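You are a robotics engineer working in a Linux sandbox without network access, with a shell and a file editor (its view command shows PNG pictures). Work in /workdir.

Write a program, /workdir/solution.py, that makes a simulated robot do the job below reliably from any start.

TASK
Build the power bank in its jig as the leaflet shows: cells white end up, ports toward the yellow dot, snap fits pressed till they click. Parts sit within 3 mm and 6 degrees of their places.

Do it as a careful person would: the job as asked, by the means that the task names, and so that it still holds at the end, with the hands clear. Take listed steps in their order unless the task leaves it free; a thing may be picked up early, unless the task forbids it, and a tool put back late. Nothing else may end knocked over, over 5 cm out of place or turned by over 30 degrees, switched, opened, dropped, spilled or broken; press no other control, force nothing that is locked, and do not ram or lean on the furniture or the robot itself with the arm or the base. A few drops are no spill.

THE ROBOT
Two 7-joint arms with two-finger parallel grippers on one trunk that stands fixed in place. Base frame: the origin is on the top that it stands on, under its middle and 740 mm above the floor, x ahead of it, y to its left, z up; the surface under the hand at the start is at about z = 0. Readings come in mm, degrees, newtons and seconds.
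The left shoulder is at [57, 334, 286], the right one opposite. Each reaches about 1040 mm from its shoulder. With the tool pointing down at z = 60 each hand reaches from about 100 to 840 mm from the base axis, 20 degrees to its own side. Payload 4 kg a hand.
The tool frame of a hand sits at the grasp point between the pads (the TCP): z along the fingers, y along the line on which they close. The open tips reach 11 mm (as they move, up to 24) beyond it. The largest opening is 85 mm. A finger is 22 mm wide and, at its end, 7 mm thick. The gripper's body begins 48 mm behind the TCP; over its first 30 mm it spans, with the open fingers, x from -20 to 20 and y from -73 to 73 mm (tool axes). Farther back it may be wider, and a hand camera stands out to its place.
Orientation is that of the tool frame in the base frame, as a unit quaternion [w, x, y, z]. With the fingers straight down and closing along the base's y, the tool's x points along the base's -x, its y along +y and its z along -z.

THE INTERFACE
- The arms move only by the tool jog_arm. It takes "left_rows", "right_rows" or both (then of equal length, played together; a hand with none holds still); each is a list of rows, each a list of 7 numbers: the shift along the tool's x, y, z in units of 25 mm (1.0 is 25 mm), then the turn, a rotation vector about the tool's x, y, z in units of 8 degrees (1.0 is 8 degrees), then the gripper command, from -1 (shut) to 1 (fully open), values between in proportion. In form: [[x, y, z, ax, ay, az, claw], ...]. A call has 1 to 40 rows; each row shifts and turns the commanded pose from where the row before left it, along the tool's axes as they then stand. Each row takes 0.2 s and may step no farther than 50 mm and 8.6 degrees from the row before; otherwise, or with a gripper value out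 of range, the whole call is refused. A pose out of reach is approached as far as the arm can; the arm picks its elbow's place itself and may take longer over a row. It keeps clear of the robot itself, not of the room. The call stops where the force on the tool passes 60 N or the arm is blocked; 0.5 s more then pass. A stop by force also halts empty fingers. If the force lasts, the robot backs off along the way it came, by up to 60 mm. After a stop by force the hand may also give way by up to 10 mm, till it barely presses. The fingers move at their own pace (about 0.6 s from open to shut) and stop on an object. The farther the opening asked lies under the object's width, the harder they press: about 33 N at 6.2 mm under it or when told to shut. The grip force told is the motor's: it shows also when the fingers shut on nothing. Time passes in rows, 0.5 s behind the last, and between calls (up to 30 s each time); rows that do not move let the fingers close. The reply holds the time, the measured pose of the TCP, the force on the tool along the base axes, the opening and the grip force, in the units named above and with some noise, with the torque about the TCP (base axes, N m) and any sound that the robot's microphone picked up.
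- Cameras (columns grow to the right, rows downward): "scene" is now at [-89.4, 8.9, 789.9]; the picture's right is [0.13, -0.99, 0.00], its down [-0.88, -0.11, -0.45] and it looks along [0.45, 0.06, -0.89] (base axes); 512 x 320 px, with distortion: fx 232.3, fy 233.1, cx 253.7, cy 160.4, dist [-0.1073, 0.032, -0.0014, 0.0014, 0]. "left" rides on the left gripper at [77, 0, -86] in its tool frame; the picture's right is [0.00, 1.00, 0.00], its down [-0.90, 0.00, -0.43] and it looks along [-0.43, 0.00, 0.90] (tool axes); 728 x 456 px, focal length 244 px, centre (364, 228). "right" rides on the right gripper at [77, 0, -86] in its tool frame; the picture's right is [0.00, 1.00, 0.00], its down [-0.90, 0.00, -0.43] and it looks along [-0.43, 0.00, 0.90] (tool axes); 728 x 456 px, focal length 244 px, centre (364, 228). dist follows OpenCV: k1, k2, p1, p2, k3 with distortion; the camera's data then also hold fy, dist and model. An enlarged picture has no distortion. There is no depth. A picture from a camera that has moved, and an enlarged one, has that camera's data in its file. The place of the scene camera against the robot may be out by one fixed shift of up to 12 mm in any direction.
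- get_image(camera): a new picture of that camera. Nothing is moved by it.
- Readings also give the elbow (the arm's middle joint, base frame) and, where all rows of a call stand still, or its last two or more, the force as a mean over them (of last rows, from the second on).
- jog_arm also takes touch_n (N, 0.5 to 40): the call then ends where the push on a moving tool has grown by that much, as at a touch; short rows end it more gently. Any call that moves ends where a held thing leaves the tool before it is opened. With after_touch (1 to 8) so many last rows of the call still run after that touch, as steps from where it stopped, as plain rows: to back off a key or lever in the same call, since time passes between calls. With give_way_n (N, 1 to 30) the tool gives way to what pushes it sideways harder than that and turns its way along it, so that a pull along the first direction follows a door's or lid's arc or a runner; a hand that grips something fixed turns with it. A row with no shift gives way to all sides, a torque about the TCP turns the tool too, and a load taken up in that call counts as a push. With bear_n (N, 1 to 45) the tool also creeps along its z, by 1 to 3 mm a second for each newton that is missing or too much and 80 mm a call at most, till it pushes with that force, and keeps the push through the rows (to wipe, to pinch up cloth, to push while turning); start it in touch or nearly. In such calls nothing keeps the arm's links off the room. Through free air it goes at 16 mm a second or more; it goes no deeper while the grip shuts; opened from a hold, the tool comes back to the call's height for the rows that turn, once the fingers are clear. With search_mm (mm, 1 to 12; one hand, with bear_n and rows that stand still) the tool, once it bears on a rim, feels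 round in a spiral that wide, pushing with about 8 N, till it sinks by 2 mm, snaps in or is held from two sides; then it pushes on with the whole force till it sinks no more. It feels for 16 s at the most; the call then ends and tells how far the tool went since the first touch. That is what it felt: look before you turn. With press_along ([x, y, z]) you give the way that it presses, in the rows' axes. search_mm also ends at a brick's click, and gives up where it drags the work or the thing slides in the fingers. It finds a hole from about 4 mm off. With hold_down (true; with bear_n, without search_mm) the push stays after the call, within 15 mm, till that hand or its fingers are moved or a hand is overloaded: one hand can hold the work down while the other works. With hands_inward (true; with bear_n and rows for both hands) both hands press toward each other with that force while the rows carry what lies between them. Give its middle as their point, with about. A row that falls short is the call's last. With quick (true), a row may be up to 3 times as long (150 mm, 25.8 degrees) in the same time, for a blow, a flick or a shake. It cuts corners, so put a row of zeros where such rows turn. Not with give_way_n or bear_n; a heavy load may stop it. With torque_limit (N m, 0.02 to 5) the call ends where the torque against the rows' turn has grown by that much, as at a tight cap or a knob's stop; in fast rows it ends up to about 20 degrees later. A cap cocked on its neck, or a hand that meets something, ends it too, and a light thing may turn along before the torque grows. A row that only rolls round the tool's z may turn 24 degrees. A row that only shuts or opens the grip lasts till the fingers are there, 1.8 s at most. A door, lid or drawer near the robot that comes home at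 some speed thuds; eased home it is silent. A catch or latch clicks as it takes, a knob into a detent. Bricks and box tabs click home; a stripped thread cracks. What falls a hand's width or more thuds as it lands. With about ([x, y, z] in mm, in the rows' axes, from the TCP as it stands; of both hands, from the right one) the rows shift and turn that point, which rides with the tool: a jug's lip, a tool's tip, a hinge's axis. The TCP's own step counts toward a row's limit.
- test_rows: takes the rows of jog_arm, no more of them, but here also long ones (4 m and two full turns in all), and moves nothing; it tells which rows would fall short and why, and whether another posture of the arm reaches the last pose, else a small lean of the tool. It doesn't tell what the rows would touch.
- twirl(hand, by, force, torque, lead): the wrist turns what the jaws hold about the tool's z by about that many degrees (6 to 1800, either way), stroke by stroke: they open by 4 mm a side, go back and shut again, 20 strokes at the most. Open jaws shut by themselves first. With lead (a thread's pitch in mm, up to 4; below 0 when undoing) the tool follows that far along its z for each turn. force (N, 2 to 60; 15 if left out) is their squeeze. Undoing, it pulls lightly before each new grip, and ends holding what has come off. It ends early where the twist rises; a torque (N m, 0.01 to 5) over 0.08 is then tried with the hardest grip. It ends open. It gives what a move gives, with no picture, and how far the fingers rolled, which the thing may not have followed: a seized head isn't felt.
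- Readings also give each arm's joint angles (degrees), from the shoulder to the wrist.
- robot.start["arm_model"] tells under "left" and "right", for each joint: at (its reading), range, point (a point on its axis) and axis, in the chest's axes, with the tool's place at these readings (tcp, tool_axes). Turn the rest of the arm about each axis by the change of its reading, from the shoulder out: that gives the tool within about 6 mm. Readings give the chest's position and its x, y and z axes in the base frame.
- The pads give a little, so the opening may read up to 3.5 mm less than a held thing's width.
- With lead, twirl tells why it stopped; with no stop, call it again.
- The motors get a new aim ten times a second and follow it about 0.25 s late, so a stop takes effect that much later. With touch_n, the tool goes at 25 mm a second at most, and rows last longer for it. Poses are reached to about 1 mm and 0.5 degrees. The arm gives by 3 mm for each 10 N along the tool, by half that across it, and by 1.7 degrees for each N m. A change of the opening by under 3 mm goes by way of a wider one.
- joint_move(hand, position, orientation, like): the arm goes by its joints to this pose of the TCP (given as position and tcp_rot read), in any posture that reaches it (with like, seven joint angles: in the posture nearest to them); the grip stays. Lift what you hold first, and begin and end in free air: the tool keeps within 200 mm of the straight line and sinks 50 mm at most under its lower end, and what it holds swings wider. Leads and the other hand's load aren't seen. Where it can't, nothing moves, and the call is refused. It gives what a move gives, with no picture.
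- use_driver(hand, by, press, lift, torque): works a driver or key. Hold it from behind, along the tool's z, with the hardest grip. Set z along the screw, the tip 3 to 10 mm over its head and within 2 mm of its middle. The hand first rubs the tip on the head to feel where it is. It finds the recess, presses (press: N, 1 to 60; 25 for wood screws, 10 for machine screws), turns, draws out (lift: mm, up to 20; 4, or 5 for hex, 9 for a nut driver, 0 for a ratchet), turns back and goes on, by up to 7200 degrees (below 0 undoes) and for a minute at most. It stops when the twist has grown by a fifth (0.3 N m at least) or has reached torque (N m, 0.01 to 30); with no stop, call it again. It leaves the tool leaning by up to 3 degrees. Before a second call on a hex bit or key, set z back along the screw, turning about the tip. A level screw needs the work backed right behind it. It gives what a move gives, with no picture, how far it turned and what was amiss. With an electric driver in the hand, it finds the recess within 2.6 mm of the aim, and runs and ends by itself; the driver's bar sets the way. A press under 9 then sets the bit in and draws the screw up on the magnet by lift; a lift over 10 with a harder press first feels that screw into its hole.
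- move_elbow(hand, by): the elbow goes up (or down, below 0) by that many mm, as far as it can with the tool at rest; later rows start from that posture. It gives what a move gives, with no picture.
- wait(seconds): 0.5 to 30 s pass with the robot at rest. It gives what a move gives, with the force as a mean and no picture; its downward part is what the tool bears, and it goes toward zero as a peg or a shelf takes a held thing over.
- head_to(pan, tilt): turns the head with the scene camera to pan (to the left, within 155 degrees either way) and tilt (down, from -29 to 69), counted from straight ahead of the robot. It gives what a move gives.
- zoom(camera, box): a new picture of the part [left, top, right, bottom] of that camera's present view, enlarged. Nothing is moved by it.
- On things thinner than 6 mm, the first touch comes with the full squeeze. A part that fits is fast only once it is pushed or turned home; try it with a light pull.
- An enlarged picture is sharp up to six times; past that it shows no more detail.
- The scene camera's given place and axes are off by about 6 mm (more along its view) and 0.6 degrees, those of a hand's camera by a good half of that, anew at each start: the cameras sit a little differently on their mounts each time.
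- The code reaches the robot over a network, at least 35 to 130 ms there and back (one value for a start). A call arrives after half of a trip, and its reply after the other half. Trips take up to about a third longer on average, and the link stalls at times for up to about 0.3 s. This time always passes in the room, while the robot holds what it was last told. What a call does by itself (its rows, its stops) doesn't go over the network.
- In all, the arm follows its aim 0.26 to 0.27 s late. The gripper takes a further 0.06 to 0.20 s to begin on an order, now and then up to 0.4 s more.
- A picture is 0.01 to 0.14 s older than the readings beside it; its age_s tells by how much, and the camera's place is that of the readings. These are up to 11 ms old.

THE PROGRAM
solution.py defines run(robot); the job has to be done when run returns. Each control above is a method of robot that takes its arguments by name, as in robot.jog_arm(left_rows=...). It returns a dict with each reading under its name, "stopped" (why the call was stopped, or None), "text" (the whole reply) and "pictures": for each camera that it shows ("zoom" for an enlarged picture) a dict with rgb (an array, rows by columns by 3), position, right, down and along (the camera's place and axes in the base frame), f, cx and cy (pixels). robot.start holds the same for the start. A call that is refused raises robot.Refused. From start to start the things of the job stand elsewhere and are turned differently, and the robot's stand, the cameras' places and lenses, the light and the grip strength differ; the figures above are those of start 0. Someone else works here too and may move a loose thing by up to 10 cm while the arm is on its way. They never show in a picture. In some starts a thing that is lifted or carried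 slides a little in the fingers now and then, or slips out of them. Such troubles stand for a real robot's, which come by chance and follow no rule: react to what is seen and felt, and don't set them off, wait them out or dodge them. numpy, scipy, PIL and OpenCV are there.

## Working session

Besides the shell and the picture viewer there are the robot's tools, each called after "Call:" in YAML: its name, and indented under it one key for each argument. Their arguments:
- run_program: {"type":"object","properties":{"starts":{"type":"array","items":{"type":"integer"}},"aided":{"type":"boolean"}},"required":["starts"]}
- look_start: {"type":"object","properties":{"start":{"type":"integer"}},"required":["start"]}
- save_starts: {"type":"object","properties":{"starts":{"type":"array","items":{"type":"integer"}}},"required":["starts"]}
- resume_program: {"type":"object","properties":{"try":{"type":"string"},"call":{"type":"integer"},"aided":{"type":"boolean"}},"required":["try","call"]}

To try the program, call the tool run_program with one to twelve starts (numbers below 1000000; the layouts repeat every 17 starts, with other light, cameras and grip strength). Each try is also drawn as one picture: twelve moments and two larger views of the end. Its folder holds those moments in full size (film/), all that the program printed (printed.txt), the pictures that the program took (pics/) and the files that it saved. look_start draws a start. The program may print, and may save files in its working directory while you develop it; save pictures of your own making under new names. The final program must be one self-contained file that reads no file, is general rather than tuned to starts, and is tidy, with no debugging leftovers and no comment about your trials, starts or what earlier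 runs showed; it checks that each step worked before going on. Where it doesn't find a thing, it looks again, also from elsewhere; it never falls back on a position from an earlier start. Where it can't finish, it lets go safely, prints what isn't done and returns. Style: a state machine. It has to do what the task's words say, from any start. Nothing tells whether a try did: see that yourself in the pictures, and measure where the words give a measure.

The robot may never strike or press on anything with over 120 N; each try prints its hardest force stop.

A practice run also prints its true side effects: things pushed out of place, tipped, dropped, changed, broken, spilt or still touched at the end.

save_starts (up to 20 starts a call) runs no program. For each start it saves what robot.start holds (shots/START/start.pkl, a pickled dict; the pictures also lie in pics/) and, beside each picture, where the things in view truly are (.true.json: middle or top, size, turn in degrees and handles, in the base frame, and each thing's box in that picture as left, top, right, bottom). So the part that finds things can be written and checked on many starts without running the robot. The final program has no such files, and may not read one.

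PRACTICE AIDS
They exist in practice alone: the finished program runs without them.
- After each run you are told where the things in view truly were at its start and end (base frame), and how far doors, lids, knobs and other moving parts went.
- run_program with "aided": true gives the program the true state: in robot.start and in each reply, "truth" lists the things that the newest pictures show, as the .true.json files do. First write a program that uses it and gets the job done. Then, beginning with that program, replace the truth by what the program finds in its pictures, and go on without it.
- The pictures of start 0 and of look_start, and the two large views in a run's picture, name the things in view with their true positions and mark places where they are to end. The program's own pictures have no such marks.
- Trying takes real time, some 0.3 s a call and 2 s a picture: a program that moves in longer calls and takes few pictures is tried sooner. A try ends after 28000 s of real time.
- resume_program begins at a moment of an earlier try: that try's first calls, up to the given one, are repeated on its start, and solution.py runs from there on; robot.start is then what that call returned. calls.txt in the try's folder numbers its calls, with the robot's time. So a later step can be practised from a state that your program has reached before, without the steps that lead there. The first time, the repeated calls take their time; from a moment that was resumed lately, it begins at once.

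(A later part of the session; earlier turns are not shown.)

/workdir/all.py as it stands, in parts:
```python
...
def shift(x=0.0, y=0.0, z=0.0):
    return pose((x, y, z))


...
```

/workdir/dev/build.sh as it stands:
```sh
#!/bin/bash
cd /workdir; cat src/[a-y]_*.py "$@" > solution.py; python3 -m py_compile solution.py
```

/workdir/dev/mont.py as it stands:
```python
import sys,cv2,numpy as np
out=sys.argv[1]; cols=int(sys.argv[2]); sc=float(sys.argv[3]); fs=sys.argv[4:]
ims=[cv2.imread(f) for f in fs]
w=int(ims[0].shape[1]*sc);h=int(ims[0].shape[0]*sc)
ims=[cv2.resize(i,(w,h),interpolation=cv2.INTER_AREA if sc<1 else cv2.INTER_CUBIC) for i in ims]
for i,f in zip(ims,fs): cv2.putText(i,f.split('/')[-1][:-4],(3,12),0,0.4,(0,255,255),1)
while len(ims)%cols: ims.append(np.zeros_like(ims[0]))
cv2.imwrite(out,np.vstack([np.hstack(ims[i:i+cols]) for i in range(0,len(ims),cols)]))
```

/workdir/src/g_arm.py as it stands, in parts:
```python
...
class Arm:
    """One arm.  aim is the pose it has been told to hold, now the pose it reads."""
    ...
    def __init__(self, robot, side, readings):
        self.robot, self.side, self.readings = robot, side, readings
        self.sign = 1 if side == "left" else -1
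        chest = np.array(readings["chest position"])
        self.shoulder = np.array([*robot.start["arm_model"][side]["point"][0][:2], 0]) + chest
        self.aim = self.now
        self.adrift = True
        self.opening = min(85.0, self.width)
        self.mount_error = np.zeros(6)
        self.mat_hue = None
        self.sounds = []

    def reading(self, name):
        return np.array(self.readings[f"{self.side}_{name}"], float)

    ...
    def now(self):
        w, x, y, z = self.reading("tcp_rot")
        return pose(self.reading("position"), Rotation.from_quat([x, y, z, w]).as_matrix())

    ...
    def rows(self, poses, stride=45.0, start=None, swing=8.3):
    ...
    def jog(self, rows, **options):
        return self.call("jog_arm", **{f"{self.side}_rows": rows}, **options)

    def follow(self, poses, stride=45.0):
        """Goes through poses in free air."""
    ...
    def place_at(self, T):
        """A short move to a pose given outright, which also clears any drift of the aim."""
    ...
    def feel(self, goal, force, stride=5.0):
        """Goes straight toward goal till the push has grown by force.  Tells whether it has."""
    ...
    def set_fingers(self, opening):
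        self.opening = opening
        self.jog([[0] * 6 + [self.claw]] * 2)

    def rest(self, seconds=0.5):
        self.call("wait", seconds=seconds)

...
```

Call:
run_program:
  starts: [23]
  aided: true

```text
start 23: the program ran to its end; ended at 1202 s after 1043 calls; force stops 0; side effects: none; picture: runs/015_start23/film.png
truly, at the start (base frame, mm): purple cell middle [612.0, 265.0, 33.0], turned -42.0 degrees; purple cell middle [368.0, 117.0, 33.0], turned 15.0 degrees; purple cell middle [544.0, 188.0, 33.0], turned 27.0 degrees; purple cell middle [232.0, 61.0, 33.0], turned 152.0 degrees; purple cell middle [279.0, 33.0, 33.0], turned 158.0 degrees; purple cell middle [377.0, -244.0, 33.0], turned -51.0 degrees; red cell holder middle [232.0, 158.0, 9.0], turned -165.0 degrees; white bottom cap middle [177.0, -21.0, 7.0], turned 0.0 degrees; black cell holder middle [493.0, -54.0, 13.0], turned -101.0 degrees; charge board middle [382.0, -432.0, 7.0], turned -90.0 degrees; torch reflector middle [170.0, -67.0, 6.0], turned -153.0 degrees; teal sleeve middle [487.0, -327.0, 46.0], turned 83.0 degrees; white top cap middle [332.0, -427.0, 5.0], turned 103.0 degrees; orange button middle [315.0, 18.0, 5.0], turned 54.0 degrees; yellow torch lens middle [506.0, -224.0, 5.0], turned -113.0 degrees; dust stopper middle [337.0, -162.0, 7.0], turned -163.0 degrees
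truly, at the end (base frame, mm): purple cell middle [380.0, -80.0, 60.0], turned 30.0 degrees; purple cell middle [380.0, -60.0, 60.0], turned 30.0 degrees; purple cell middle [380.0, -121.0, 60.0], turned 150.0 degrees; purple cell middle [380.0, -101.0, 60.0], turned 150.0 degrees; purple cell middle [380.0, -19.0, 60.0], turned -59.0 degrees; red cell holder middle [380.0, -70.0, 92.0], turned -90.0 degrees; white bottom cap middle [380.0, -70.0, 19.0], turned 90.0 degrees; black cell holder middle [380.0, -70.0, 35.0], turned -90.0 degrees; charge board middle [380.0, -70.0, 104.0], turned -90.0 degrees; torch reflector middle [380.0, -110.0, 104.0], turned -150.0 degrees; teal sleeve middle [380.0, -70.0, 65.0], turned 90.0 degrees; white top cap middle [380.0, -70.0, 113.0], turned -90.0 degrees; orange button middle [380.0, -78.0, 118.0], turned 120.0 degrees; yellow torch lens middle [380.0, -110.0, 120.0], turned -90.0 degrees; dust stopper middle [380.0, -28.0, 121.0], turned -91.0 degrees; dust stopper middle [429.0, -437.0, 7.0], turned 81.0 degrees
0.08 -0.25] aim z 1.6 F [ 0.2 -0.1  1.8] [0.   0.   0.02]
    push [ 0.14 -0.52  1.3 ] [ 0.08 -0.08 -0.25] aim z 0.4 F [-0.  -0.6  0.8] [ 0.13 -0.06  0.02]
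    push [ 0.19 -0.35  1.2 ] [-0.16  0.   -0.25] aim z -0.8 F [-1.3  0.2  4.7] [-0.05 -0.04  0.01]
    push [ 0.24 -0.21  1.2 ] [-0.08 -0.08 -0.25] aim z -2.0 F [ 1.3 -0.5  5.8] [-0.09 -0.02  0.  ]
    push [ 0.24 -0.41  1.2 ] [-0.08 -0.08 -0.25] aim z -3.2 F [0.1 0.1 8.4] [-0.06  0.03 -0.03]
    push [ 0.29 -0.67  1.2 ] [-0.   -0.   -0.25] aim z -4.4 F [-0.1  0.1 13.1] [-0.14  0.08 -0.03]
    push [ 0.29 -0.67  1.2 ] [-0.   -0.   -0.25] aim z -5.6 F [ 0.2  0.4 12.4] [-0.12  0.09 -0.05]
    push [ 0.21 -0.87  1.  ] [ 0.    0.16 -0.25] aim z -6.8 F [-1.5  1.6 17.3] [-0.2   0.15 -0.04]
   TEXT heard: snap
    push [ 0.95 -0.41  1.3 ] [-0.08  0.08 -0.25] aim z -8.0 F [-1.5  2.1 19.4] [-0.26  0.14 -0.04]
    eased [ 0.78 -0.27  1.5 ] [-0.   -0.16 -0.25] aim z 1.0 F [-0.2 -0.3  4.3] [-0.01  0.    0.02]
   placed [ 41.85   0.12 100.  ] 0.97
   truth [([380.0, -28.0, 121.0], [114.0, 128.0], 0)]
== dust stopper 20.0 right 180 clear 2.3 t 1135.1
   fit 0.22 grasp err [-0.02  0.06  0.4 ]
   width 0.1 34.4 [-4.3 -0.8  0.6]
   in hand [-0.  0. -0.] [0. 0. 0.] 0.0 0
   in hand [-0.  0. -0.] [0. 0. 0.] 0.0 0
   settle [-0.48 -0.62 -1.29] [-0.    0.16 -0.25]
   settle [ 0.72  0.28 -0.69] [-0.    0.16 -0.25]
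   settle [-0.28  0.38 -0.29] [-0.    0.16 -0.25]
   settle [ 0.02 -0.12 -0.59] [-0.    0.16 -0.25]
    touch True [0.72 0.05 1.51] [ 0.16 -0.   -0.25] aim z 1.5 F [ 0.   0.4 -0.3] [ 0.01  0.02 -0.01]
    push [ 0.77 -0.09  1.5 ] [ 0.08  0.08 -0.25] aim z 0.3 F [-0.4  0.1  2.6] [-0.02  0.    0.02]
    push [ 0.87 -0.09  1.4 ] [ 0.08  0.08 -0.25] aim z -0.9 F [0.6 0.2 4.8] [-0.05  0.03 -0.03]
    push [ 0.82 -0.14  1.51] [-0.   -0.   -0.25] aim z -2.1 F [0.3 0.6 6.4] [-0.05 -0.02 -0.01]
    push [ 0.82 -0.14  1.41] [-0.   -0.   -0.25] aim z -3.3 F [0.4 0.9 8.3] [-0.05  0.02 -0.02]
    push [ 0.83 -0.14  1.4 ] [ 0.    0.16 -0.25] aim z -4.5 F [ 0.1  1.4 11.6] [-0.1   0.02 -0.05]
    push [ 0.93 -0.14  1.4 ] [ 0.    0.16 -0.25] aim z -5.7 F [-1.3  1.4 13.1] [-0.13  0.1   0.  ]
    push [ 0.93 -0.14  1.4 ] [ 0.    0.16 -0.25] aim z -6.9 F [ 0.1  1.8 15.9] [-0.12  0.05 -0.02]
    push [ 1.03 -0.14  1.4 ] [ 0.    0.16 -0.25] aim z -8.1 F [-1.7  2.  18.1] [-0.17  0.09  0.01]
    eased [ 0.92 -0.05  1.51] [ 0.16 -0.   -0.25] aim z 1.1 F [-0.  -0.3  1.1] [-0.04  0.02  0.04]
   placed [ 19.91   0.   100.01] 0.03
   truth []
```

```bash
cd /workdir && python3 - <<'E'
import re
L=open('runs/015_start23/printed.txt').read().splitlines()
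cell=0
for l in L:
    if l.startswith('== cell'): cell+=1
    elif l.startswith('=='): cell=0
    if cell>2 and ('push' in l or 'settle' in l or 'eased' in l or 'in hand' in l): continue
    if l.startswith('== dust stopper 20'): break
    l=re.sub(r'\s+',' ',l).replace('[ ','[').replace(' ]',']')
    if 'push' in l: l=re.sub(r'\] \[[^\]]*\] aim z','] a',l);l=re.sub(r'\] \[[^\]]*\]$',']',l).replace(' push ','')
    if 'settle' in l: l=l[:l.index(']')+1].replace('settle','s')
    print(l)
E
```

```text
jig [380.1 -70.03 0.] 90.08887257672585 {'left': array([1.97, -5.23, -0.02, -0.28, -0.09, 0.16]), 'right': array([2.8 , 1.13, 0.9 , 0.01, 0.05, -0.26])} 4 0.1951421179694836
['cell', 'cell', 'cell', 'cell', 'cell', 'cell', 'red cell holder', 'bottom cap', 'black cell holder', 'charge board', 'torch reflector', 'sleeve', 'top cap', 'button', 'torch lens', 'dust stopper']
== bottom cap 0.0 left 180 clear 4.6 t 64.4
 fit 0.95 grasp err [-0.09 0.12 0.39]
 width 27.6 42.3 [0.3 -0.2 -0.3]
 in hand [0.23 0.2 -0.16] [0.05 -0.19 -0.05] 0.96 250
 in hand [0.23 0.22 0.] [0. 0. -0.06] 0.94 250
 s [0.41 -0.18 0.3]
 s [-0.79 0.13 -0.1]
 s [-0.19 0.73 -0.7]
 s [0.61 0.12 -0.7]
 s [0.71 -0.38 -0.4]
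 touch True [0.49 0.07 4.1] [0. -0. -0.02] aim z 4.0 F [-1.1 2.6 0.1] [0.03 0.05 0.04]
[0.49 0.07 2.9] a 2.8 F [-0.1 2.4 1.1]
[0.35 0.01 1.9] a 1.6 F [0.7 0.5 -0.3]
[0.42 -0.06 1.5] a 0.4 F [1.7 2.9 0.7]
[0.46 -0.03 1.4] a -0.8 F [1.8 2.4 4.1]
[0.56 -0.03 1.4] a -2.0 F [2.81 3.5 6.9]
[0.56 -0.03 1.4] a -3.2 F [1.51 3.6 8.]
[0.56 -0.03 1.3] a -4.4 F [2.41 4.4 9.8]
[0.56 -0.03 1.3] a -5.6 F [2.41 5.1 12.4]
[0.56 -0.03 1.2] a -6.8 F [4.01 5.19 14.]
[0.56 -0.03 1.2] a -8.0 F [3.91 6.09 16.8]
 TEXT heard: snap
[0.06 -0.23 0.2] a -9.2 F [5.31 5.99 17.2]
[0.06 -0.23 0.2] a -10.4 F [6.51 6.09 20.3]
 eased [0.06 -0.23 0.2] [-0. -0.16 -0.02] aim z -0.1 F [1.5 1.9 0.9] [-0.03 0.04 0.01]
 placed [-0.03 0.24 0.2] 0.99
 truth [([380.0, -70.0, 19.0], [12.0, 26.0], 0)]
== black cell holder 0.0 right 180 clear 45.9 t 153.0
 fit 0.86 grasp err [-0.28 -0.44 -0.39]
 width 22.5 42.5 [-0.1 0.9 -0.2]
 in hand [0.12 -0.07 0.32] [-0.13 -0.32 -0.09] 0.91 403
 in hand [0.36 -0.11 0.] [0. 0. -0.09] 0.9 402
 s [-0.12 0.01 0.3]
 TEXT heard: snap
 touch True [0.73 0.07 1.5] [-0.08 -0.08 -0.08] aim z 1.5 F [2.3 -0.6 -2.4] [0. 0.01 0.02]
[0.63 0.07 1.5] a 0.3 F [3.8 -0.91 -1.1]
[0.73 -0.03 1.5] a -0.9 F [2. 0.1 1.7]
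[0.73 -0.03 1.5] a -2.1 F [0.9 2.5 5.8]
[0.73 -0.03 1.4] a -3.3 F [1.2 1.7 8.7]
[0.78 -0.08 1.4] a -4.5 F [0.11 3.7 11.5]
[0.73 -0.03 1.4] a -5.7 F [-0.5 1.4 13.1]
[0.73 -0.12 1.4] a -6.9 F [0.11 3.3 14.8]
[0.68 -0.17 1.4] a -8.1 F [-1.19 4.3 20.1]
 eased [0.68 -0.08 1.4] [-0.32 0. -0.16] aim z 1.1 F [0.5 -0.8 -2.3] [0.01 -0.07 -0.01]
 placed [-0.02 0.35 10.4] 0.86
 truth [([380.0, -70.0, 35.0], [22.0, 47.0], 0)]
== cell -51.0 right 300 clear 15.2 t 203.8
 fit 0.91 grasp err [0.06 0.24 -0.87]
 width 18.4 43.3 [-0.4 0.1 0.3]
 in hand [0.15 -0.36 0.01] [0.2 -0.24 0.] 0.91 146
 in hand [0.41 -0.21 0.] [-0. 0. 0.] 0.92 147
 s [-0.22 -0.2 -0.4]
 s [0.08 0.4 -0.4]
 s [-0.52 0.4 -0.5]
 s [0.38 -0.6 -0.3]
 s [-0.42 0.2 -1.3]
 touch True [-0.41 -0.26 1.2] [-0.08 0.14 -0.09] aim z 1.2 F [-0.4 -0.5 0.1] [-0.01 0. -0.02]
[-0.46 -0.17 1.2] a -0.0 F [-1.4 0.4 2.1]
[-0.46 -0.17 1.2] a -1.2 F [-1. 1.9 5.1]
[-0.41 -0.25 1.1] a -2.4 F [-0.9 1.2 6.7]
[-0.38 -0.12 1.1] a -3.6 F [-2. 2.3 10.7]
[-0.29 -0.07 1.1] a -4.8 F [-2.69 4. 15.5]
[-0.29 -0.07 1.1] a -6.0 F [-2.79 3.3 17.6]
[-0.34 0.01 1.1] a -7.2 F [-3.5 3.21 19.8]
 eased [-0.37 -0.12 1.2] [-0.08 0.14 -0.09] aim z 0.8 F [-0.1 -0.1 0.] [0. -0.02 0.03]
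 placed [-51.13 0.38 15.2] 0.91
 truth [([380.0, -122.0, 60.0], [27.0, 93.0], 0)]
== cell -30.599999999999998 right 300 clear 34.8 t 267.2
 fit 0.91 grasp err [0.44 0.09 0.03]
 width 18.3 42.8 [-0.2 -0.9 0.5]
 in hand [0.04 -0.35 -0.06] [0.21 -0.31 0.] 0.89 144
 in hand [0.28 -0.19 -0.] [0. -0. 0.] 0.91 144
 s [-0.32 0.54 -0.6]
 s [0.48 -0.76 -0.5]
 s [-0.62 -0.76 0.1]
 s [0.98 0.44 -0.6]
 s [-0.82 0.34 0.1]
 touch True [-0.69 -0.09 0.7] [0.25 0.05 0.07] aim z 0.7 F [1.8 -1.3 0.1] [0.14 -0.01 0.]
[-0.28 -0.21 0.7] a -0.5 F [2.9 -0.5 1.8]
[-0.23 -0.28 0.7] a -1.7 F [0.4 0.8 6.8]
[-0.23 -0.29 0.6] a -2.9 F [0. 0.1 9.3]
[-0.23 -0.28 0.7] a -4.1 F [-0.9 2. 11.6]
[-0.23 -0.29 0.6] a -5.3 F [0.2 1.6 14.3]
[-0.23 -0.29 0.6] a -6.5 F [0.7 2.5 16.2]
[-0.13 -0.45 0.6] a -7.7 F [-0.6 3. 19.4]
 eased [-0.69 -0.3 0.7] [0.08 -0.14 0.07] aim z 0.3 F [0.4 -2. -0.6] [0.07 -0.13 0.]
 placed [-30.59 0.61 14.7] 0.99
 truth [([380.0, -101.0, 60.0], [27.0, 93.0], 0)]
== cell -10.2 right 60 clear 65.4 t 330.1
 fit 0.91 grasp err [-0.08 0.1 -0.87]
 width 18.3 43.2 [0.2 0.9 0.1]
 touch True [0.11 -0.52 1.] [-0. 0. 0.07] aim z 1.0 F [0.3 -0.2 0.3] [0.03 -0.04 -0.01]
 placed [-10.02 0.41 15.] 1.0
 truth [([380.0, -81.0, 60.0], [27.0, 93.0], 0)]
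== cell 10.2 left 240 clear 58.0 t 398.8
 fit 0.93 grasp err [-0.58 0.04 -0.17]
 width 18.3 43.4 [0. -0.3 -0.9]
 touch True [0.41 0.08 1.2] [-0.14 0.08 -0.25] aim z 1.2 F [-0.1 0.3 0.6] [0.01 0.01 0.02]
 placed [9.33 -0.07 15.1] 0.94
 truth [([380.0, -59.0, 60.0], [27.0, 93.0], 0)]
== cell 30.599999999999998 left 270 clear 99.0 t 463.8
 fit 0.93 grasp err [-0.36 0.36 0.83]
 width 18.5 42.2 [-0.5 0. 1.1]
 touch True [0.2 0.22 5.91] [0.49 0.16 -0.09] aim z 5.5 F [-2.5 -0.4 -1.6] [-0.13 -0.08 -0.02]
 placed [30.07 0.01 15.21] 0.91
 truth [([380.0, -39.0, 60.0], [27.0, 93.0], 0)]
== cell 51.0 left 330 clear 38.0 t 538.4
 fit 0.94 grasp err [-0.6 0.23 0.03]
 width 18.3 42.8 [0.2 0.4 -0.7]
 touch True [-0.19 0.11 1.31] [0.05 0.25 0.24] aim z 1.3 F [0.3 1.2 -0.2] [-0.02 0. 0.03]
 placed [50.4 -0.08 15.21] 0.92
 truth [([380.0, -18.0, 60.0], [27.0, 93.0], 0)]
== red cell holder 0.0 right 180 clear 99.0 t 609.2
 fit 0.91 grasp err [0.72 -0.37 -0.2]
 width 23.0 43.3 [-0.2 0.3 0.2]
 in hand [0.43 -0.25 0.13] [-0.02 0.13 0.09] 0.87 143
 in hand [0.43 -0.26 0.] [0. -0. 0.09] 0.87 143
 s [1.1 0.56 -0.6]
 s [-1.1 -0.34 0.3]
 s [-0.3 -0.74 0.]
 s [0.1 0.46 -0.2]
 s [1. 0.06 -0.4]
 touch True [0.3 -0.14 0.9] [-0. -0. -0.18] aim z 0.9 F [0.1 -0.4 -0.3] [-0.01 -0.02 -0.02]
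[0.6 -0.44 1.] a -0.3 F [-0.2 -0.1 3.2]
[0.8 -0.34 1.] a -1.5 F [-0.5 0.8 4.4]
[0.73 -0.34 1.2] a -2.7 F [-0.6 2.7 8.6]
[0.6 -0.34 1.1] a -3.9 F [-0.7 1.1 11.8]
[0.56 0.02 1.1] a -5.1 F [-0.7 0.9 13.9]
[0.66 -0.18 1.1] a -6.3 F [-0.6 2.4 16.3]
[0.66 -0.48 1.1] a -7.5 F [-2.39 3.3 18.2]
 eased [0.7 -0.24 1.1] [-0. -0. -0.18] aim z 0.8 F [-0.9 1. 0.3] [-0.03 0.04 0.01]
 placed [0.58 0.35 71.1] 0.92
 truth [([380.0, -70.0, 92.0], [83.0, 102.0], 0)]
== charge board 0.0 right 180 clear 10.7 t 675.3
 fit 0.91 grasp err [-1.34 0.56 -0.03]
 width 6.8 43.4 [-0.6 0.3 0.1]
 in hand [0.14 -0.19 -0.14] [0.01 -0.08 0.1] 0.85 158
 in hand [0.03 -0.17 -0.] [-0. -0. 0.08] 0.83 158
 s [0.01 -1.01 0.3]
 s [-0.49 -0.01 -0.2]
 s [0.81 0.89 -0.3]
 s [1.01 0.79 0.]
 s [-0.49 -0.41 -0.6]
 TEXT heard: snap
 touch True [-0.69 0.03 1.7] [-0. -0. -0.09] aim z 1.5 F [0.6 -0.2 -0.5] [0.02 -0.01 0.05]
[-1.39 0.19 1.4] a 0.3 F [1.2 -0.2 2.7]
[-1.07 -0.51 1.39] a -0.9 F [0.8 0.4 5.4]
[-1.17 -0.41 1.39] a -2.1 F [1.5 -0.1 6.3]
[-0.27 -0.22 1.59] a -3.3 F [1.1 0.1 9.]
[-0.07 -0.22 1.49] a -4.5 F [1. 1. 11.3]
[0.09 -0.26 1.43] a -5.7 F [1. 1.9 13.1]
[0.49 -0.56 1.03] a -6.9 F [-0.2 1.8 14.6]
[0.79 -0.95 0.93] a -8.1 F [-0.6 2.1 19.9]
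 eased [-0.61 -0.47 1.32] [-0. -0.16 -0.09] aim z 0.5 F [1.1 0.5 3.6] [0.08 0.02 -0.03]
 placed [0.25 -0.13 85.32] 0.87
 truth [([380.0, -70.0, 104.0], [97.0, 110.0], 0)]
== torch reflector -40.0 left 60 clear 99.0 t 747.0
 fit 1.0 grasp err [0.23 -0.25 -0.3]
 width 14.7 42.1 [-0.3 -0.4 0.4]
 in hand [0.05 0.15 -0.25] [-0. -0.23 -0.] 1.0 67
 in hand [-0.08 0.13 -0.] [-0. 0. -0.] 1.0 67
 s [0.01 -0. -0.9]
 TEXT heard: snap
 touch True [0.3 0.07 1.2] [0.08 0.14 0.24] aim z 1.1 F [-0.6 -0.4 0.6] [-0.06 -0.01 0.]
[0.3 0.07 1.2] a -0.1 F [-0.7 0.5 0.4]
[-0.19 -0.57 1.] a -1.3 F [-0.3 0.7 3.9]
[-0.19 -0.57 1.] a -2.5 F [0.8 0.5 3.4]
[-0.18 -1.15 1.] a -3.7 F [-0.6 0.2 5.3]
[-0.1 -1.25 0.8] a -4.9 F [1. 1.1 8.6]
[-0.36 -1.1 0.7] a -6.1 F [0.3 1.6 9.7]
[-0.32 -1.23 0.7] a -7.3 F [0.5 1.3 11.6]
[-0.42 -1.41 0.7] a -8.5 F [1.3 0.5 12.1]
[-0.35 -1.68 0.5] a -9.7 F [2.2 0.3 14.6]
[-0.41 -1.99 0.5] a -10.9 F [2.1 2.1 15.3]
[-0.35 -1.88 0.5] a -12.1 F [2.41 3.7 17.6]
[-0.4 -2.25 0.4] a -13.3 F [3.1 3.1 21.]
 eased [-0.32 0.2 1.2] [0.08 0.14 0.24] aim z 0.1 F [-1.1 -0.5 0.1] [-0.04 -0.03 -0.01]
 placed [-40.72 -0.22 86.8] 0.99
 truth [([380.0, -110.0, 104.0], [99.0, 110.0], 0)]
== sleeve 0.0 right 0 clear 103.3 t 812.6
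 fit 0.86 grasp err [-0.46 0.03 -0.61]
 width 27.7 42.5 [0.9 -0.5 1.]
 in hand [0.49 0.07 0.7] [-0.22 0.26 -0.06] 0.9 299
 in hand [0.23 -0.18 0.] [0. 0. 0.03] 0.91 295
 s [-1.18 0.29 0.5]
 s [0.82 -0.21 -0.4]
 s [0.62 0.19 -1.1]
 s [-0.38 -0.61 -0.4]
 s [0.22 0.09 -1.]
 TEXT heard: snap
 touch True [-0.05 -0.41 2.2] [-0.08 0.08 -0.04] aim z 2.2 F [1.8 0.1 -3.3] [0.13 0.02 -0.01]
[-0.05 -0.41 2.2] a 1.0 F [2.6 0.5 -3.7]
[0.1 -0.41 2.2] a -0.2 F [0. 0.1 -0.2]
[-0.1 -0.56 2.2] a -1.4 F [-0.5 -0.2 5.4]
[-0.2 -0.56 2.2] a -2.6 F [-0.4 1.6 6.4]
[-0.07 -0.44 2.2] a -3.8 F [-1.7 2.2 9.3]
[-0.07 -0.44 2.2] a -5.0 F [-2.3 1.2 14.]
[-0.07 -0.44 2.2] a -6.2 F [-2.6 2.2 16.8]
[-0.17 -0.44 2.2] a -7.4 F [-2.9 2.3 19.4]
 eased [-0.1 -0.31 2.2] [-0.08 -0.08 0.04] aim z 1.9 F [-0.2 -0.1 -2.5] [0.02 0.01 -0.02]
 placed [-0.26 0. 7.2] 0.85
 truth [([380.0, -70.0, 65.0], [19.0, 111.0], 0)]
== top cap 0.0 right 180 clear 99.0 t 881.1
 fit 0.95 grasp err [0.23 0.35 0.1]
 width 27.7 42.8 [0. -0.3 -0.3]
 in hand [0.2 -0.16 0.13] [0. -0.04 0.09] 0.98 250
 in hand [0.27 -0.15 -0.] [-0. -0. 0.08] 0.98 250
 s [0.17 0.15 -0.5]
 s [-0.13 0.25 -0.8]
 s [0.67 -0.55 -0.4]
 s [-0.43 -0.84 0.]
 s [-0.53 0.06 0.2]
 touch True [0.09 0.55 3.3] [0. 0.16 -0.17] aim z 3.2 F [-0.8 -0.7 0.4] [0.02 0.01 -0.02]
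[0.19 0.45 3.2] a 2.0 F [0.7 0.3 2.2]
[0.19 0.65 3.1] a 0.8 F [-0.6 -0.1 4.5]
[0.17 0.48 3.1] a -0.4 F [0.3 0.3 6.2]
[0.37 0.18 3.] a -1.6 F [1. 0.9 10.7]
[0.77 0.47 3.2] a -2.8 F [-1.4 -0.5 13.]
[0.97 0.07 3.] a -4.0 F [-0.6 0.7 15.2]
 TEXT heard: snap
[0.57 0.47 2.1] a -5.2 F [-0.4 1.5 15.8]
[0.47 0.68 2.1] a -6.4 F [-0.9 0.2 16.8]
[0.63 0.54 2.1] a -7.6 F [-2.3 1. 20.5]
 eased [0.19 0.44 2.1] [-0.24 -0.24 -0.17] aim z 1.8 F [3.6 -0.61 0.6] [0.14 -0.04 0.]
 TEXT heard: pop
 placed [0. 0.52 96.1] 0.96
 truth [([380.0, -70.0, 113.0], [108.0, 118.0], 0)]
== torch lens -40.0 right 180 clear 71.5 t 954.1
 fit 0.99 grasp err [-0.57 0.22 0.4]
 width 16.1 42.8 [0.8 -0.1 0.1]
 in hand [-0.22 -0.14 -0.13] [0.01 -0.01 -0.] 0.82 46
 in hand [-0.29 -0.15 -0.] [-0. -0. -0.] 0.82 46
 s [0.06 0.41 -0.1]
 s [-0.04 0.21 -0.1]
 s [-0.24 0.11 0.1]
 s [-0.24 0.41 -1.1]
 s [0.56 0.01 -0.3]
 touch True [0.36 -0.71 2.8] [0.16 -0. -0.01] aim z 2.3 F [-0.2 0.1 1.3] [0. 0.02 0.04]
[0.36 -0.71 1.9] a 1.1 F [0.2 1.3 1.8]
[0.5 -0.47 1.8] a -0.1 F [-0.1 1.2 3.2]
[0.6 -0.45 1.8] a -1.3 F [-1.1 1.1 5.3]
[0.6 -0.55 1.7] a -2.5 F [-2.8 2.1 10.3]
[0.7 -0.47 1.7] a -3.7 F [-3.1 2.9 12.8]
[0.7 -0.57 1.7] a -4.9 F [-2.69 3.8 15.]
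[0.7 -0.67 1.7] a -6.1 F [-3.4 2.81 18.4]
 eased [0.66 -0.41 2.9] [0.16 -0. -0.01] aim z 1.4 F [-0.1 0.4 0.5] [0.03 0.07 -0.02]
 placed [-38.39 -0.35 102.9] 1.0
 truth [([381.0, -109.0, 120.0], [115.0, 124.0], 0)]
== button -8.0 right 330 clear 10.4 t 1012.7
 fit 0.96 grasp err [1.17 0.18 -0.2]
 width 12.1 43.1 [0.2 -0.4 0.8]
 in hand [-0.28 -0.08 -0.2] [0.01 -0. 0.] 0.83 31
 in hand [-0.39 -0.07 -0.] [0. -0. -0.] 0.86 31
 s [-0.05 0.19 -0.3]
 s [0.55 -0.81 -0.5]
 s [-0.15 0.29 0.2]
 s [-0.05 -0.01 -0.4]
 TEXT heard: snap
 touch True [0.44 0.1 2.01] [-0.08 -0.14 -0.25] aim z 2.0 F [0.3 -1. 0.1] [-0.01 0.02 0.01]
[0.42 0.15 2.] a 0.8 F [-0.1 0.8 1.9]
[0.39 0.29 2.] a -0.4 F [-1.7 0.4 4.8]
[0.11 0.21 2.] a -1.6 F [-1.7 0.4 6.8]
[0.04 0.41 1.91] a -2.8 F [-1.8 0.7 12.2]
[0.2 0.66 1.9] a -4.0 F [-0.3 1.3 13.7]
[0.12 0.63 1.9] a -5.2 F [-1.2 0.6 16.2]
[-0.1 0.65 1.5] a -6.4 F [-0.6 -0.5 17.8]
[-0.06 1.11 1.4] a -7.6 F [-2.3 2.8 22.2]
 eased [-0.11 0.51 1.5] [0.14 -0.08 -0.25] aim z 1.1 F [0.8 0.6 4.1] [0.03 0. 0.04]
 placed [-6.82 -0.27 101.5] 0.97
 truth [([380.0, -78.0, 118.0], [114.0, 123.0], 0)]
== dust stopper 42.0 right 180 clear 2.3 t 1075.0
 fit 0.87 grasp err [-0.04 -0.27 0.3]
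 width 8.9 42.9 [0.4 -0.6 -0.8]
 in hand [0.18 0. 0.13] [-0. 0.04 0.] 0.81 19
 in hand [0.26 0.01 0.] [0. -0. 0.] 0.8 19
 s [-0.1 0.13 -0.5]
 s [0.49 -0.17 -0.2]
 s [0.39 -0.07 -0.4]
 s [-0. 0.03 -1.]
 touch True [0.04 -0.52 1.6] [0.08 -0.08 -0.25] aim z 1.6 F [0.2 -0.1 1.8] [0. 0. 0.02]
[0.14 -0.52 1.3] a 0.4 F [-0. -0.6 0.8]
[0.19 -0.35 1.2] a -0.8 F [-1.3 0.2 4.7]
[0.24 -0.21 1.2] a -2.0 F [1.3 -0.5 5.8]
[0.24 -0.41 1.2] a -3.2 F [0.1 0.1 8.4]
[0.29 -0.67 1.2] a -4.4 F [-0.1 0.1 13.1]
[0.29 -0.67 1.2] a -5.6 F [0.2 0.4 12.4]
[0.21 -0.87 1.] a -6.8 F [-1.5 1.6 17.3]
 TEXT heard: snap
[0.95 -0.41 1.3] a -8.0 F [-1.5 2.1 19.4]
 eased [0.78 -0.27 1.5] [-0. -0.16 -0.25] aim z 1.0 F [-0.2 -0.3 4.3] [-0.01 0. 0.02]
 placed [41.85 0.12 100.] 0.97
 truth [([380.0, -28.0, 121.0], [114.0, 128.0], 0)]
```

View /workdir/runs/015_start23/film.png

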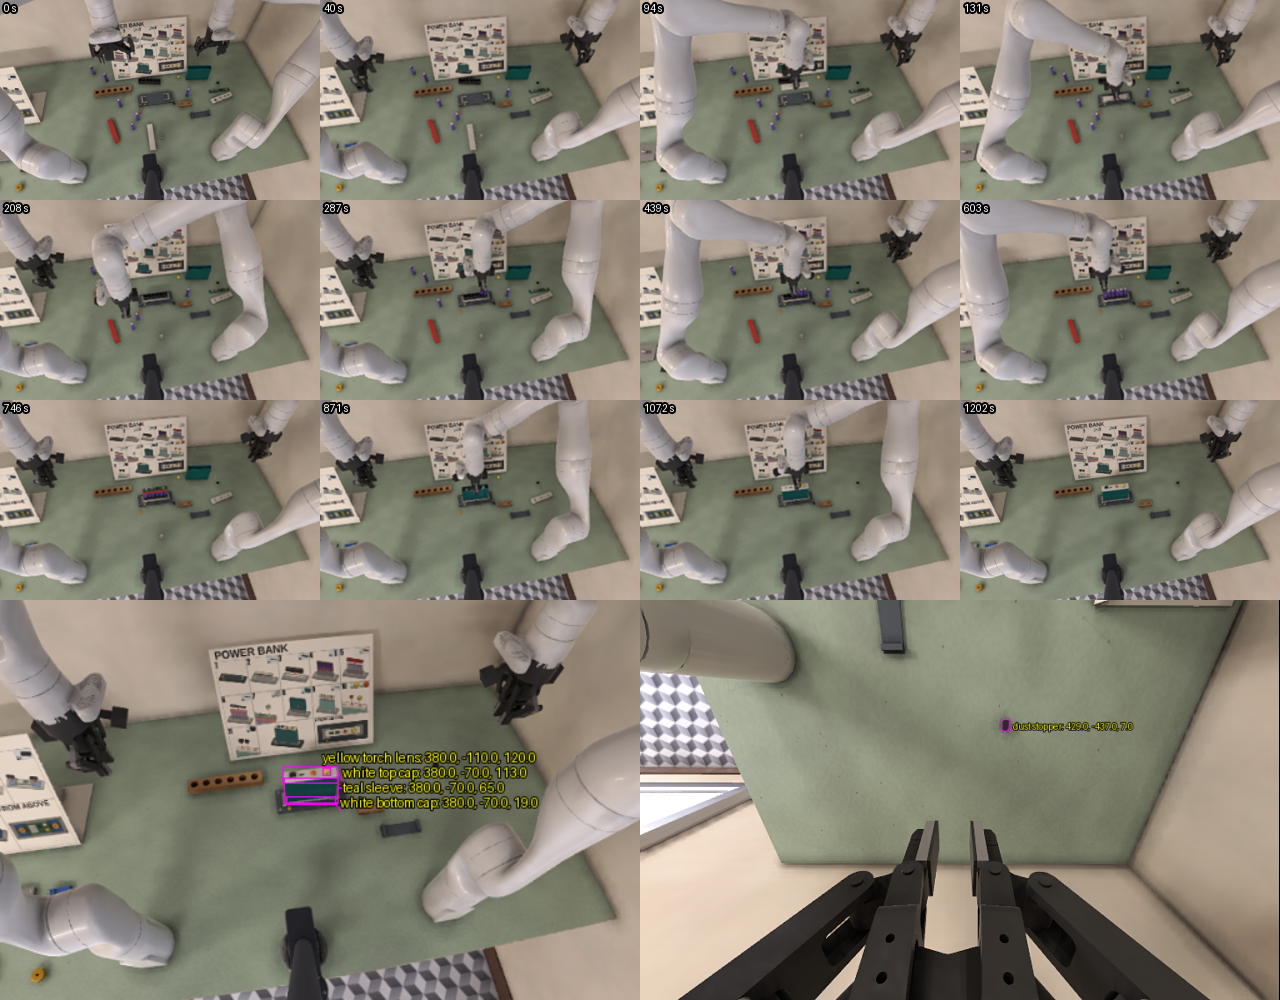

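```bash
cd /workdir && python3 dev/mont.py /tmp/m.png 2 1 runs/004_start0/pics/008_zoom.png runs/004_start0/pics/009_zoom.png runs/004_start0/pics/010_zoom.png runs/004_start0/pics/011_zoom.png; grep -n "" runs/015_start23/calls.txt | awk -F'[: ]+' '{print}' | sed -n '1,3p;800,835p' | cut -c1-200
```

```text
1:1 4.2 s jog_arm
2:2 8.4 s jog_arm
3:3 9.2 s jog_arm
800:800 937.5 s jog_arm
801:801 938.6 s wait
802:802 939.5 s jog_arm
803:803 940.6 s wait
804:804 941.6 s jog_arm
805:805 942.6 s wait
806:806 943.6 s jog_arm
807:807 944.7 s wait
808:808 945.7 s jog_arm
809:809 946.7 s wait
810:810 948.3 s jog_arm
811:811 949.4 s wait
812:812 950.7 s jog_arm
813:813 951.8 s wait
814:814 953.0 s jog_arm
815:815 954.1 s wait
816:816 954.1 s zoom
817:817 954.4 s test_rows
818:818 955.7 s jog_arm
819:819 957.7 s jog_arm
820:820 959.0 s jog_arm
821:821 960.0 s wait
822:822 960.1 s zoom
823:823 961.2 s jog_arm
824:824 962.0 s joint_move
825:825 963.0 s jog_arm
826:826 964.0 s wait
827:827 965.4 s jog_arm
828:828 966.5 s wait
829:829 967.8 s jog_arm
830:830 969.0 s jog_arm
831:831 970.8 s jog_arm
832:832 971.6 s jog_arm
833:833 972.4 s joint_move
834:834 973.5 s wait
835:835 973.5 s zoom
```

View /tmp/m.png

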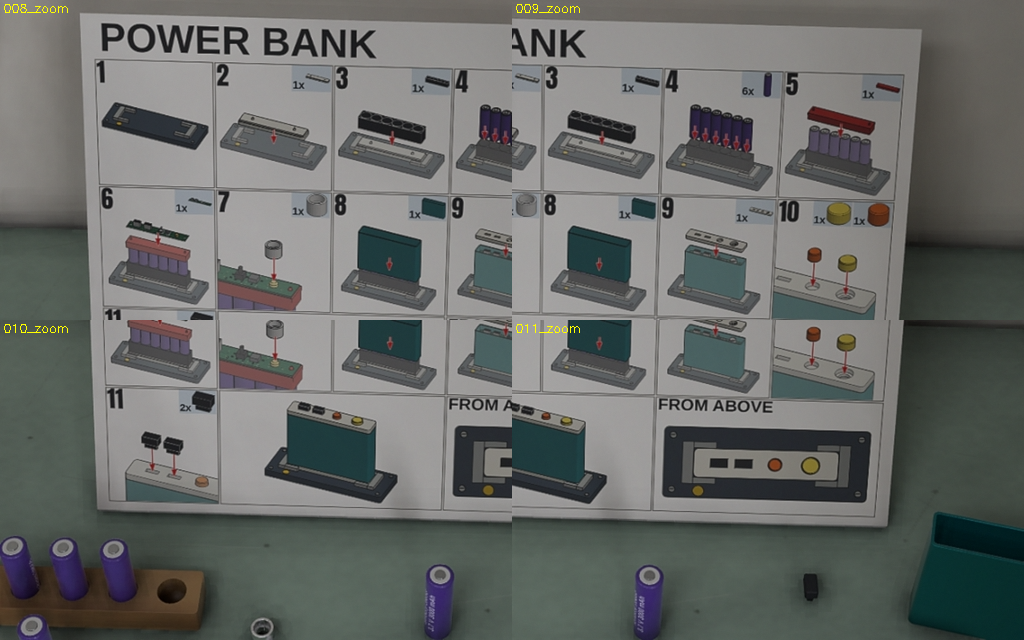

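```bash
cd /workdir && python3 - <<'E'
s=open('src/g_arm.py').read()
s=s.replace('''        chest = np.array(readings["chest position"])
        self.shoulder = np.array([*robot.start["arm_model"][side]["point"][0][:2], 0]) + chest
''','''        self.shoulder = np.array(readings["chest position"]) + (57, 334 * self.sign, 0)
''')
open('src/g_arm.py','w').write(s)
E
cat > dev/x.py <<'E'


np.set_printoptions(precision=2,suppress=True,linewidth=170)
def run(robot):
    R=dict(robot.start);print(list(R));a=Arm(robot,'right',R);oc=a.call
    def call(c,**k):
        r=oc(c,**k);h=[l for l in r['text'].splitlines() if 'heard' in l]
        if c!='zoom': print(c,a.now[:3,3],a.width,a.reading('force'),h,r['stopped'] and r['stopped'][:60])
        if h and not hasattr(a,'seen'): a.seen=1;print(r['text'],list(r))
        return r
    a.call=call
    a.set_fingers(38);a.rest();a.follow([shift(z=31)@a.aim],15);a.rest()
    base=a.aim
    def tops(): 
        r=oc('zoom',camera='right',box=[164,0,564,250]);print([(t['name'],t['centre'],t['foot_top_z'],t['tilt']) for t in r['truth'] if 'cap' in t['name'] or 'refl' in t['name']])
    tops()
    a.set_fingers(0)
    for dy in (7,55,-56,7):
        a.place_at(shift(y=dy)@base);a.feel(shift(z=-40)@a.aim,3,2)
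        for i in range(5):
            a.aim,rows=shift(z=-3)@a.aim,a.rows([shift(z=-3)@a.aim],1);a.jog(rows)
        a.follow([shift(y=dy)@base],8);tops()
E
dev/build.sh dev/x.py
```

```text
(no output)
```

Call:
resume_program:
  try: "015_start23"
  call: 811
  aided: true

```text
start 23: the program ran to its end; ended at 1005 s after 42 calls; force stops 0; side effects: none; picture: runs/016_start23/film.png
truly, at the start (base frame, mm): purple cell middle [612.0, 265.0, 33.0], turned -42.0 degrees; purple cell middle [368.0, 117.0, 33.0], turned 15.0 degrees; purple cell middle [544.0, 188.0, 33.0], turned 27.0 degrees; purple cell middle [232.0, 61.0, 33.0], turned 152.0 degrees; purple cell middle [279.0, 33.0, 33.0], turned 158.0 degrees; purple cell middle [377.0, -244.0, 33.0], turned -51.0 degrees; red cell holder middle [232.0, 158.0, 9.0], turned -165.0 degrees; white bottom cap middle [177.0, -21.0, 7.0], turned 0.0 degrees; black cell holder middle [493.0, -54.0, 13.0], turned -101.0 degrees; charge board middle [382.0, -432.0, 7.0], turned -90.0 degrees; torch reflector middle [170.0, -67.0, 6.0], turned -153.0 degrees; teal sleeve middle [487.0, -327.0, 46.0], turned 83.0 degrees; white top cap middle [332.0, -427.0, 5.0], turned 103.0 degrees; orange button middle [315.0, 18.0, 5.0], turned 54.0 degrees; yellow torch lens middle [506.0, -224.0, 5.0], turned -113.0 degrees; dust stopper middle [337.0, -162.0, 7.0], turned -163.0 degrees
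truly, at the end (base frame, mm): purple cell middle [380.0, -80.0, 60.0], turned 30.0 degrees; purple cell middle [380.0, -60.0, 60.0], turned 31.0 degrees; purple cell middle [380.0, -121.0, 60.0], turned 150.0 degrees; purple cell middle [380.0, -101.0, 60.0], turned 149.0 degrees; purple cell middle [380.0, -19.0, 60.0], turned -58.0 degrees; red cell holder middle [380.0, -70.0, 92.0], turned -90.0 degrees; white bottom cap middle [380.0, -70.0, 19.0], turned 90.0 degrees; black cell holder middle [380.0, -70.0, 35.0], turned -90.0 degrees; charge board middle [380.0, -70.0, 104.0], turned -90.0 degrees; torch reflector middle [380.0, -110.0, 104.0], turned -150.0 degrees; teal sleeve middle [380.0, -70.0, 65.0], turned 90.0 degrees; white top cap middle [380.0, -70.0, 113.0], turned -90.0 degrees; orange button middle [315.0, 18.0, 5.0], turned 54.0 degrees; yellow torch lens middle [506.0, -224.0, 5.0], turned -113.0 degrees; dust stopper middle [337.0, -162.0, 7.0], turned -163.0 degrees; dust stopper middle [429.0, -437.0, 7.0], turned 81.0 degrees
ight joints allow a turn about the tool's z of", 'chest position', 'chest axes', 'head pan, tilt', 'heard', 'truth', 'pictures']
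jog_arm [381.  -61.9 169.2] 0.0 [ 0.4  0.4 -0.5] [] None
[('white bottom cap', [380.0, -70.0, 19.0], [12.0, 26.0], 0), ('torch reflector', [380.0, -110.0, 104.0], [99.0, 110.0], 0), ('white top cap', [380.0, -70.0, 113.0], [108.0, 118.0], 0)]
joint_move [379.8 -14.2 166.9] 0.0 [-0.8  0.5 -0.2] [] None
jog_arm [380.4 -13.9 142.2] 0.0 [0.3 0.2 1.8] [] stopped in row 15 (right hand): the force on the tool change
jog_arm [380.5 -13.7 142. ] 0.0 [-0.6 -0.3  6.6] [] None
jog_arm [380.2 -13.8 142. ] 0.0 [-2.6 -4.  13.2] ['heard: snap'] None
jog_arm [380.1 -13.6 141.9] 0.0 [-2.2 -3.9 19.5] [] None
jog_arm [380.1 -13.6 141.9] 0.0 [-3.4 -3.4 24.6] [] None
jog_arm [380.2 -13.4 141.8] 0.0 [-3.4 -4.4 30.2] [] None
jog_arm [379.7 -15.5 167.3] 0.0 [-0.1  0.5  0. ] [] None
[('white bottom cap', [380.0, -70.0, 19.0], [12.0, 26.0], 0), ('torch reflector', [380.0, -110.0, 104.0], [99.0, 110.0], 0), ('white top cap', [380.0, -70.0, 113.0], [108.0, 118.0], 0)]
joint_move [ 380.  -125.6  167.1] 0.0 [ 0.4 -0.2  0.1] [] None
jog_arm [ 380.1 -125.6  142.2] 0.0 [-0.3  0.3  1.3] [] stopped in row 15 (right hand): the force on the tool change
jog_arm [ 380.2 -125.7  142.1] 0.0 [-1.3 -0.6  5.1] [] None
jog_arm [ 380.1 -125.6  142. ] 0.0 [-0.8 -3.9 12.3] [] None
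jog_arm [ 380.3 -125.6  142. ] 0.0 [-3.4 -4.8 19.9] [] None
jog_arm [ 380.2 -125.7  141.9] 0.0 [-4.4 -7.3 27.6] [] None
jog_arm [ 380.5 -125.8  141.8] 0.0 [-6.3 -7.8 35. ] [] None
jog_arm [ 380.1 -124.9  166.9] 0.0 [-0.4 -0.7  0.1] [] None
[('white bottom cap', [380.0, -70.0, 19.0], [12.0, 26.0], 0), ('torch reflector', [380.0, -110.0, 104.0], [99.0, 110.0], 0), ('white top cap', [380.0, -70.0, 113.0], [108.0, 118.0], 0)]
joint_move [380.5 -62.1 167.4] 0.0 [0. 1. 0.] [] None
jog_arm [380.6 -61.7 142.2] 0.0 [0.2 0.5 0.9] [] stopped in row 16 (right hand): the force on the tool change
jog_arm [380.7 -61.6 142.1] 0.0 [-1.9 -0.2  7.2] [] None
jog_arm [380.8 -61.6 142.1] 0.0 [-1.7 -0.7 13.7] [] None
jog_arm [380.7 -61.5 142.1] 0.0 [-2.6 -1.5 18.9] [] None
jog_arm [380.7 -61.3 142. ] 0.0 [-4.4 -2.9 25.7] [] None
jog_arm [380.7 -61.3 142. ] 0.0 [-4.4 -5.1 31.5] [] None
jog_arm [380.1 -61.4 168.4] 0.0 [-0.5  0.6  0.3] [] None
[('white bottom cap', [380.0, -70.0, 19.0], [12.0, 26.0], 0), ('torch reflector', [380.0, -110.0, 104.0], [99.0, 110.0], 0), ('white top cap', [380.0, -70.0, 113.0], [108.0, 118.0], 0)]
```

```bash
cd /workdir && cut -c1-420 runs/016_start23/printed.txt | head -62
```

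```text
['stopped', 'text', 'time', 'left_position', 'left_tcp_rot', 'left_force', 'left_mean force', 'left_moment', 'left_gripper_width', 'left_grip_force', 'left_joint angles', 'left_elbow', 'right_position', 'right_tcp_rot', 'right_force', 'right_mean force', 'right_moment', 'right_gripper_width', 'right_grip_force', 'right_joint angles', 'right_elbow', 'chest position', 'chest axes', 'head pan, tilt', 'truth', 'pictures'
jog_arm [380.  -69.3 136.1] 38.0 [-0.1 -0.4  0.6] [] None
wait [380.  -69.3 136.1] 38.0 [ 0.5  0.4 -0.7] [] None
jog_arm [379.9 -70.2 167.6] 38.0 [-0.4  0.5 -0.1] [] None
wait [379.8 -69.9 167.3] 38.0 [ 0.5 -0.3 -0.2] [] None
[('white bottom cap', [380.0, -70.0, 19.0], [12.0, 26.0], 0), ('torch reflector', [380.0, -110.0, 104.0], [99.0, 110.0], 0), ('white top cap', [380.0, -70.0, 113.0], [108.0, 118.0], 0)]
jog_arm [379.7 -70.  167.3] 0.0 [ 0.2 -0.7 -0.2] [] None
joint_move [380.2 -62.5 167.3] 0.0 [ 0.   0.3 -0.9] [] None
jog_arm [379.8 -61.8 142.3] 0.0 [-0.6  0.2  1.4] [] stopped in row 15 (right hand): the force on the tool change
jog_arm [379.9 -61.5 142.2] 0.0 [-0.3 -0.8  6.2] [] None
jog_arm [379.9 -61.6 142.2] 0.0 [-1.3 -1.4 12.1] [] None
jog_arm [380.  -61.5 142.2] 0.0 [-3.  -1.4 18.4] [] None
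jog_arm [380.3 -61.2 142.1] 0.0 [-3.9 -4.5 23.8] [] None
jog_arm [381.1 -61.2 142.1] 0.0 [-4.1 -4.5 31.6] ['heard: pop'] None
time: 963.7
left_position: [348.0, 328.7, 298.8]
left_tcp_rot: [0.003, -0.707, 0.707, 0.0]
left_force: [0.3, -0.2, 0.2]
left_moment: [0.01, 0.03, 0.01]
left_gripper_width: 24.5
left_grip_force: 0.0
left_joint angles: [-12.3, -1.3, -12.1, 109.5, -0.1, 71.6, 90.2]
left_elbow: [49.6, 332.6, 706.8]
right_position: [381.1, -61.2, 142.1]
right_tcp_rot: [0.003, 0.707, 0.708, 0.004]
right_force: [-4.1, -4.5, 31.6]
right_moment: [-0.27, 0.18, -0.02]
right_gripper_width: 0.0
right_grip_force: 32.8
right_joint angles: [3.1, 39.2, -57.4, 105.2, 39.6, 57.7, 12.9]
right_elbow: [320.5, -323.2, 616.3]
right joints allow a turn about the tool's z of: [290.0, -190.0]
chest position: [-0.1, -0.0, 286.0]
chest axes: [[1.0, 0.0, 0.0004], [0.0, 1.0, -0.0001], [-0.0004, 0.0001, 1.0]]
head pan, tilt: [-8.8, 59.8]
heard: pop ['stopped', 'text', 'time', 'left_position', 'left_tcp_rot', 'left_force', 'left_moment', 'left_gripper_width', 'left_grip_force', 'left_joint angles', 'left_elbow', 'right_position', 'right_tcp_rot', 'right_force', 'right_moment', 'right_gripper_width', 'right_grip_force', 'right_joint angles', 'right_elbow', "right joints allow a turn about the tool's z of", 'chest position', 'chest axes', 'head pan, til
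jog_arm [381.  -61.9 169.2] 0.0 [ 0.4  0.4 -0.5] [] None
[('white bottom cap', [380.0, -70.0, 19.0], [12.0, 26.0], 0), ('torch reflector', [380.0, -110.0, 104.0], [99.0, 110.0], 0), ('white top cap', [380.0, -70.0, 113.0], [108.0, 118.0], 0)]
joint_move [379.8 -14.2 166.9] 0.0 [-0.8  0.5 -0.2] [] None
jog_arm [380.4 -13.9 142.2] 0.0 [0.3 0.2 1.8] [] stopped in row 15 (right hand): the force on the tool change
jog_arm [380.5 -13.7 142. ] 0.0 [-0.6 -0.3  6.6] [] None
jog_arm [380.2 -13.8 142. ] 0.0 [-2.6 -4.  13.2] ['heard: snap'] None
jog_arm [380.1 -13.6 141.9] 0.0 [-2.2 -3.9 19.5] [] None
jog_arm [380.1 -13.6 141.9] 0.0 [-3.4 -3.4 24.6] [] None
jog_arm [380.2 -13.4 141.8] 0.0 [-3.4 -4.4 30.2] [] None
jog_arm [379.7 -15.5 167.3] 0.0 [-0.1  0.5  0. ] [] None
[('white bottom cap', [380.0, -70.0, 19.0], [12.0, 26.0], 0), ('torch reflector', [380.0, -110.0, 104.0], [99.0, 110.0], 0), ('white top cap', [380.0, -70.0, 113.0], [108.0, 118.0], 0)]
joint_move [ 380.  -125.6  167.1] 0.0 [ 0.4 -0.2  0.1] [] None
jog_arm [ 380.1 -125.6  142.2] 0.0 [-0.3  0.3  1.3] [] stopped in row 15 (right hand): the force on the tool change
jog_arm [ 380.2 -125.7  142.1] 0.0 [-1.3 -0.6  5.1] [] None
jog_arm [ 380.1 -125.6  142. ] 0.0 [-0.8 -3.9 12.3] [] None
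jog_arm [ 380.3 -125.6  142. ] 0.0 [-3.4 -4.8 19.9] [] None
jog_arm [ 380.2 -125.7  141.9] 0.0 [-4.4 -7.3 27.6] [] None
jog_arm [ 380.5 -125.8  141.8] 0.0 [-6.3 -7.8 35. ] [] None
jog_arm [ 380.1 -124.9  166.9] 0.0 [-0.4 -0.7  0.1] [] None
[('white bottom cap', [380.0, -70.0, 19.0], [12.0, 26.0], 0), ('torch reflector', [380.0, -110.0, 104.0], [99.0, 110.0], 0), ('white top cap', [380.0, -70.0, 113.0], [108.0, 118.0], 0)]
joint_move [380.5 -62.1 167.4] 0.0 [0. 1. 0.] [] None
jog_arm [380.6 -61.7 142.2] 0.0 [0.2 0.5 0.9] [] stopped in row 16 (right hand): the force on the tool change
jog_arm [380.7 -61.6 142.1] 0.0 [-1.9 -0.2  7.2] [] None
jog_arm [380.8 -61.6 142.1] 0.0 [-1.7 -0.7 13.7] [] None
jog_arm [380.7 -61.5 142.1] 0.0 [-2.6 -1.5 18.9] [] None
jog_arm [380.7 -61.3 142. ] 0.0 [-4.4 -2.9 25.7] [] None
```

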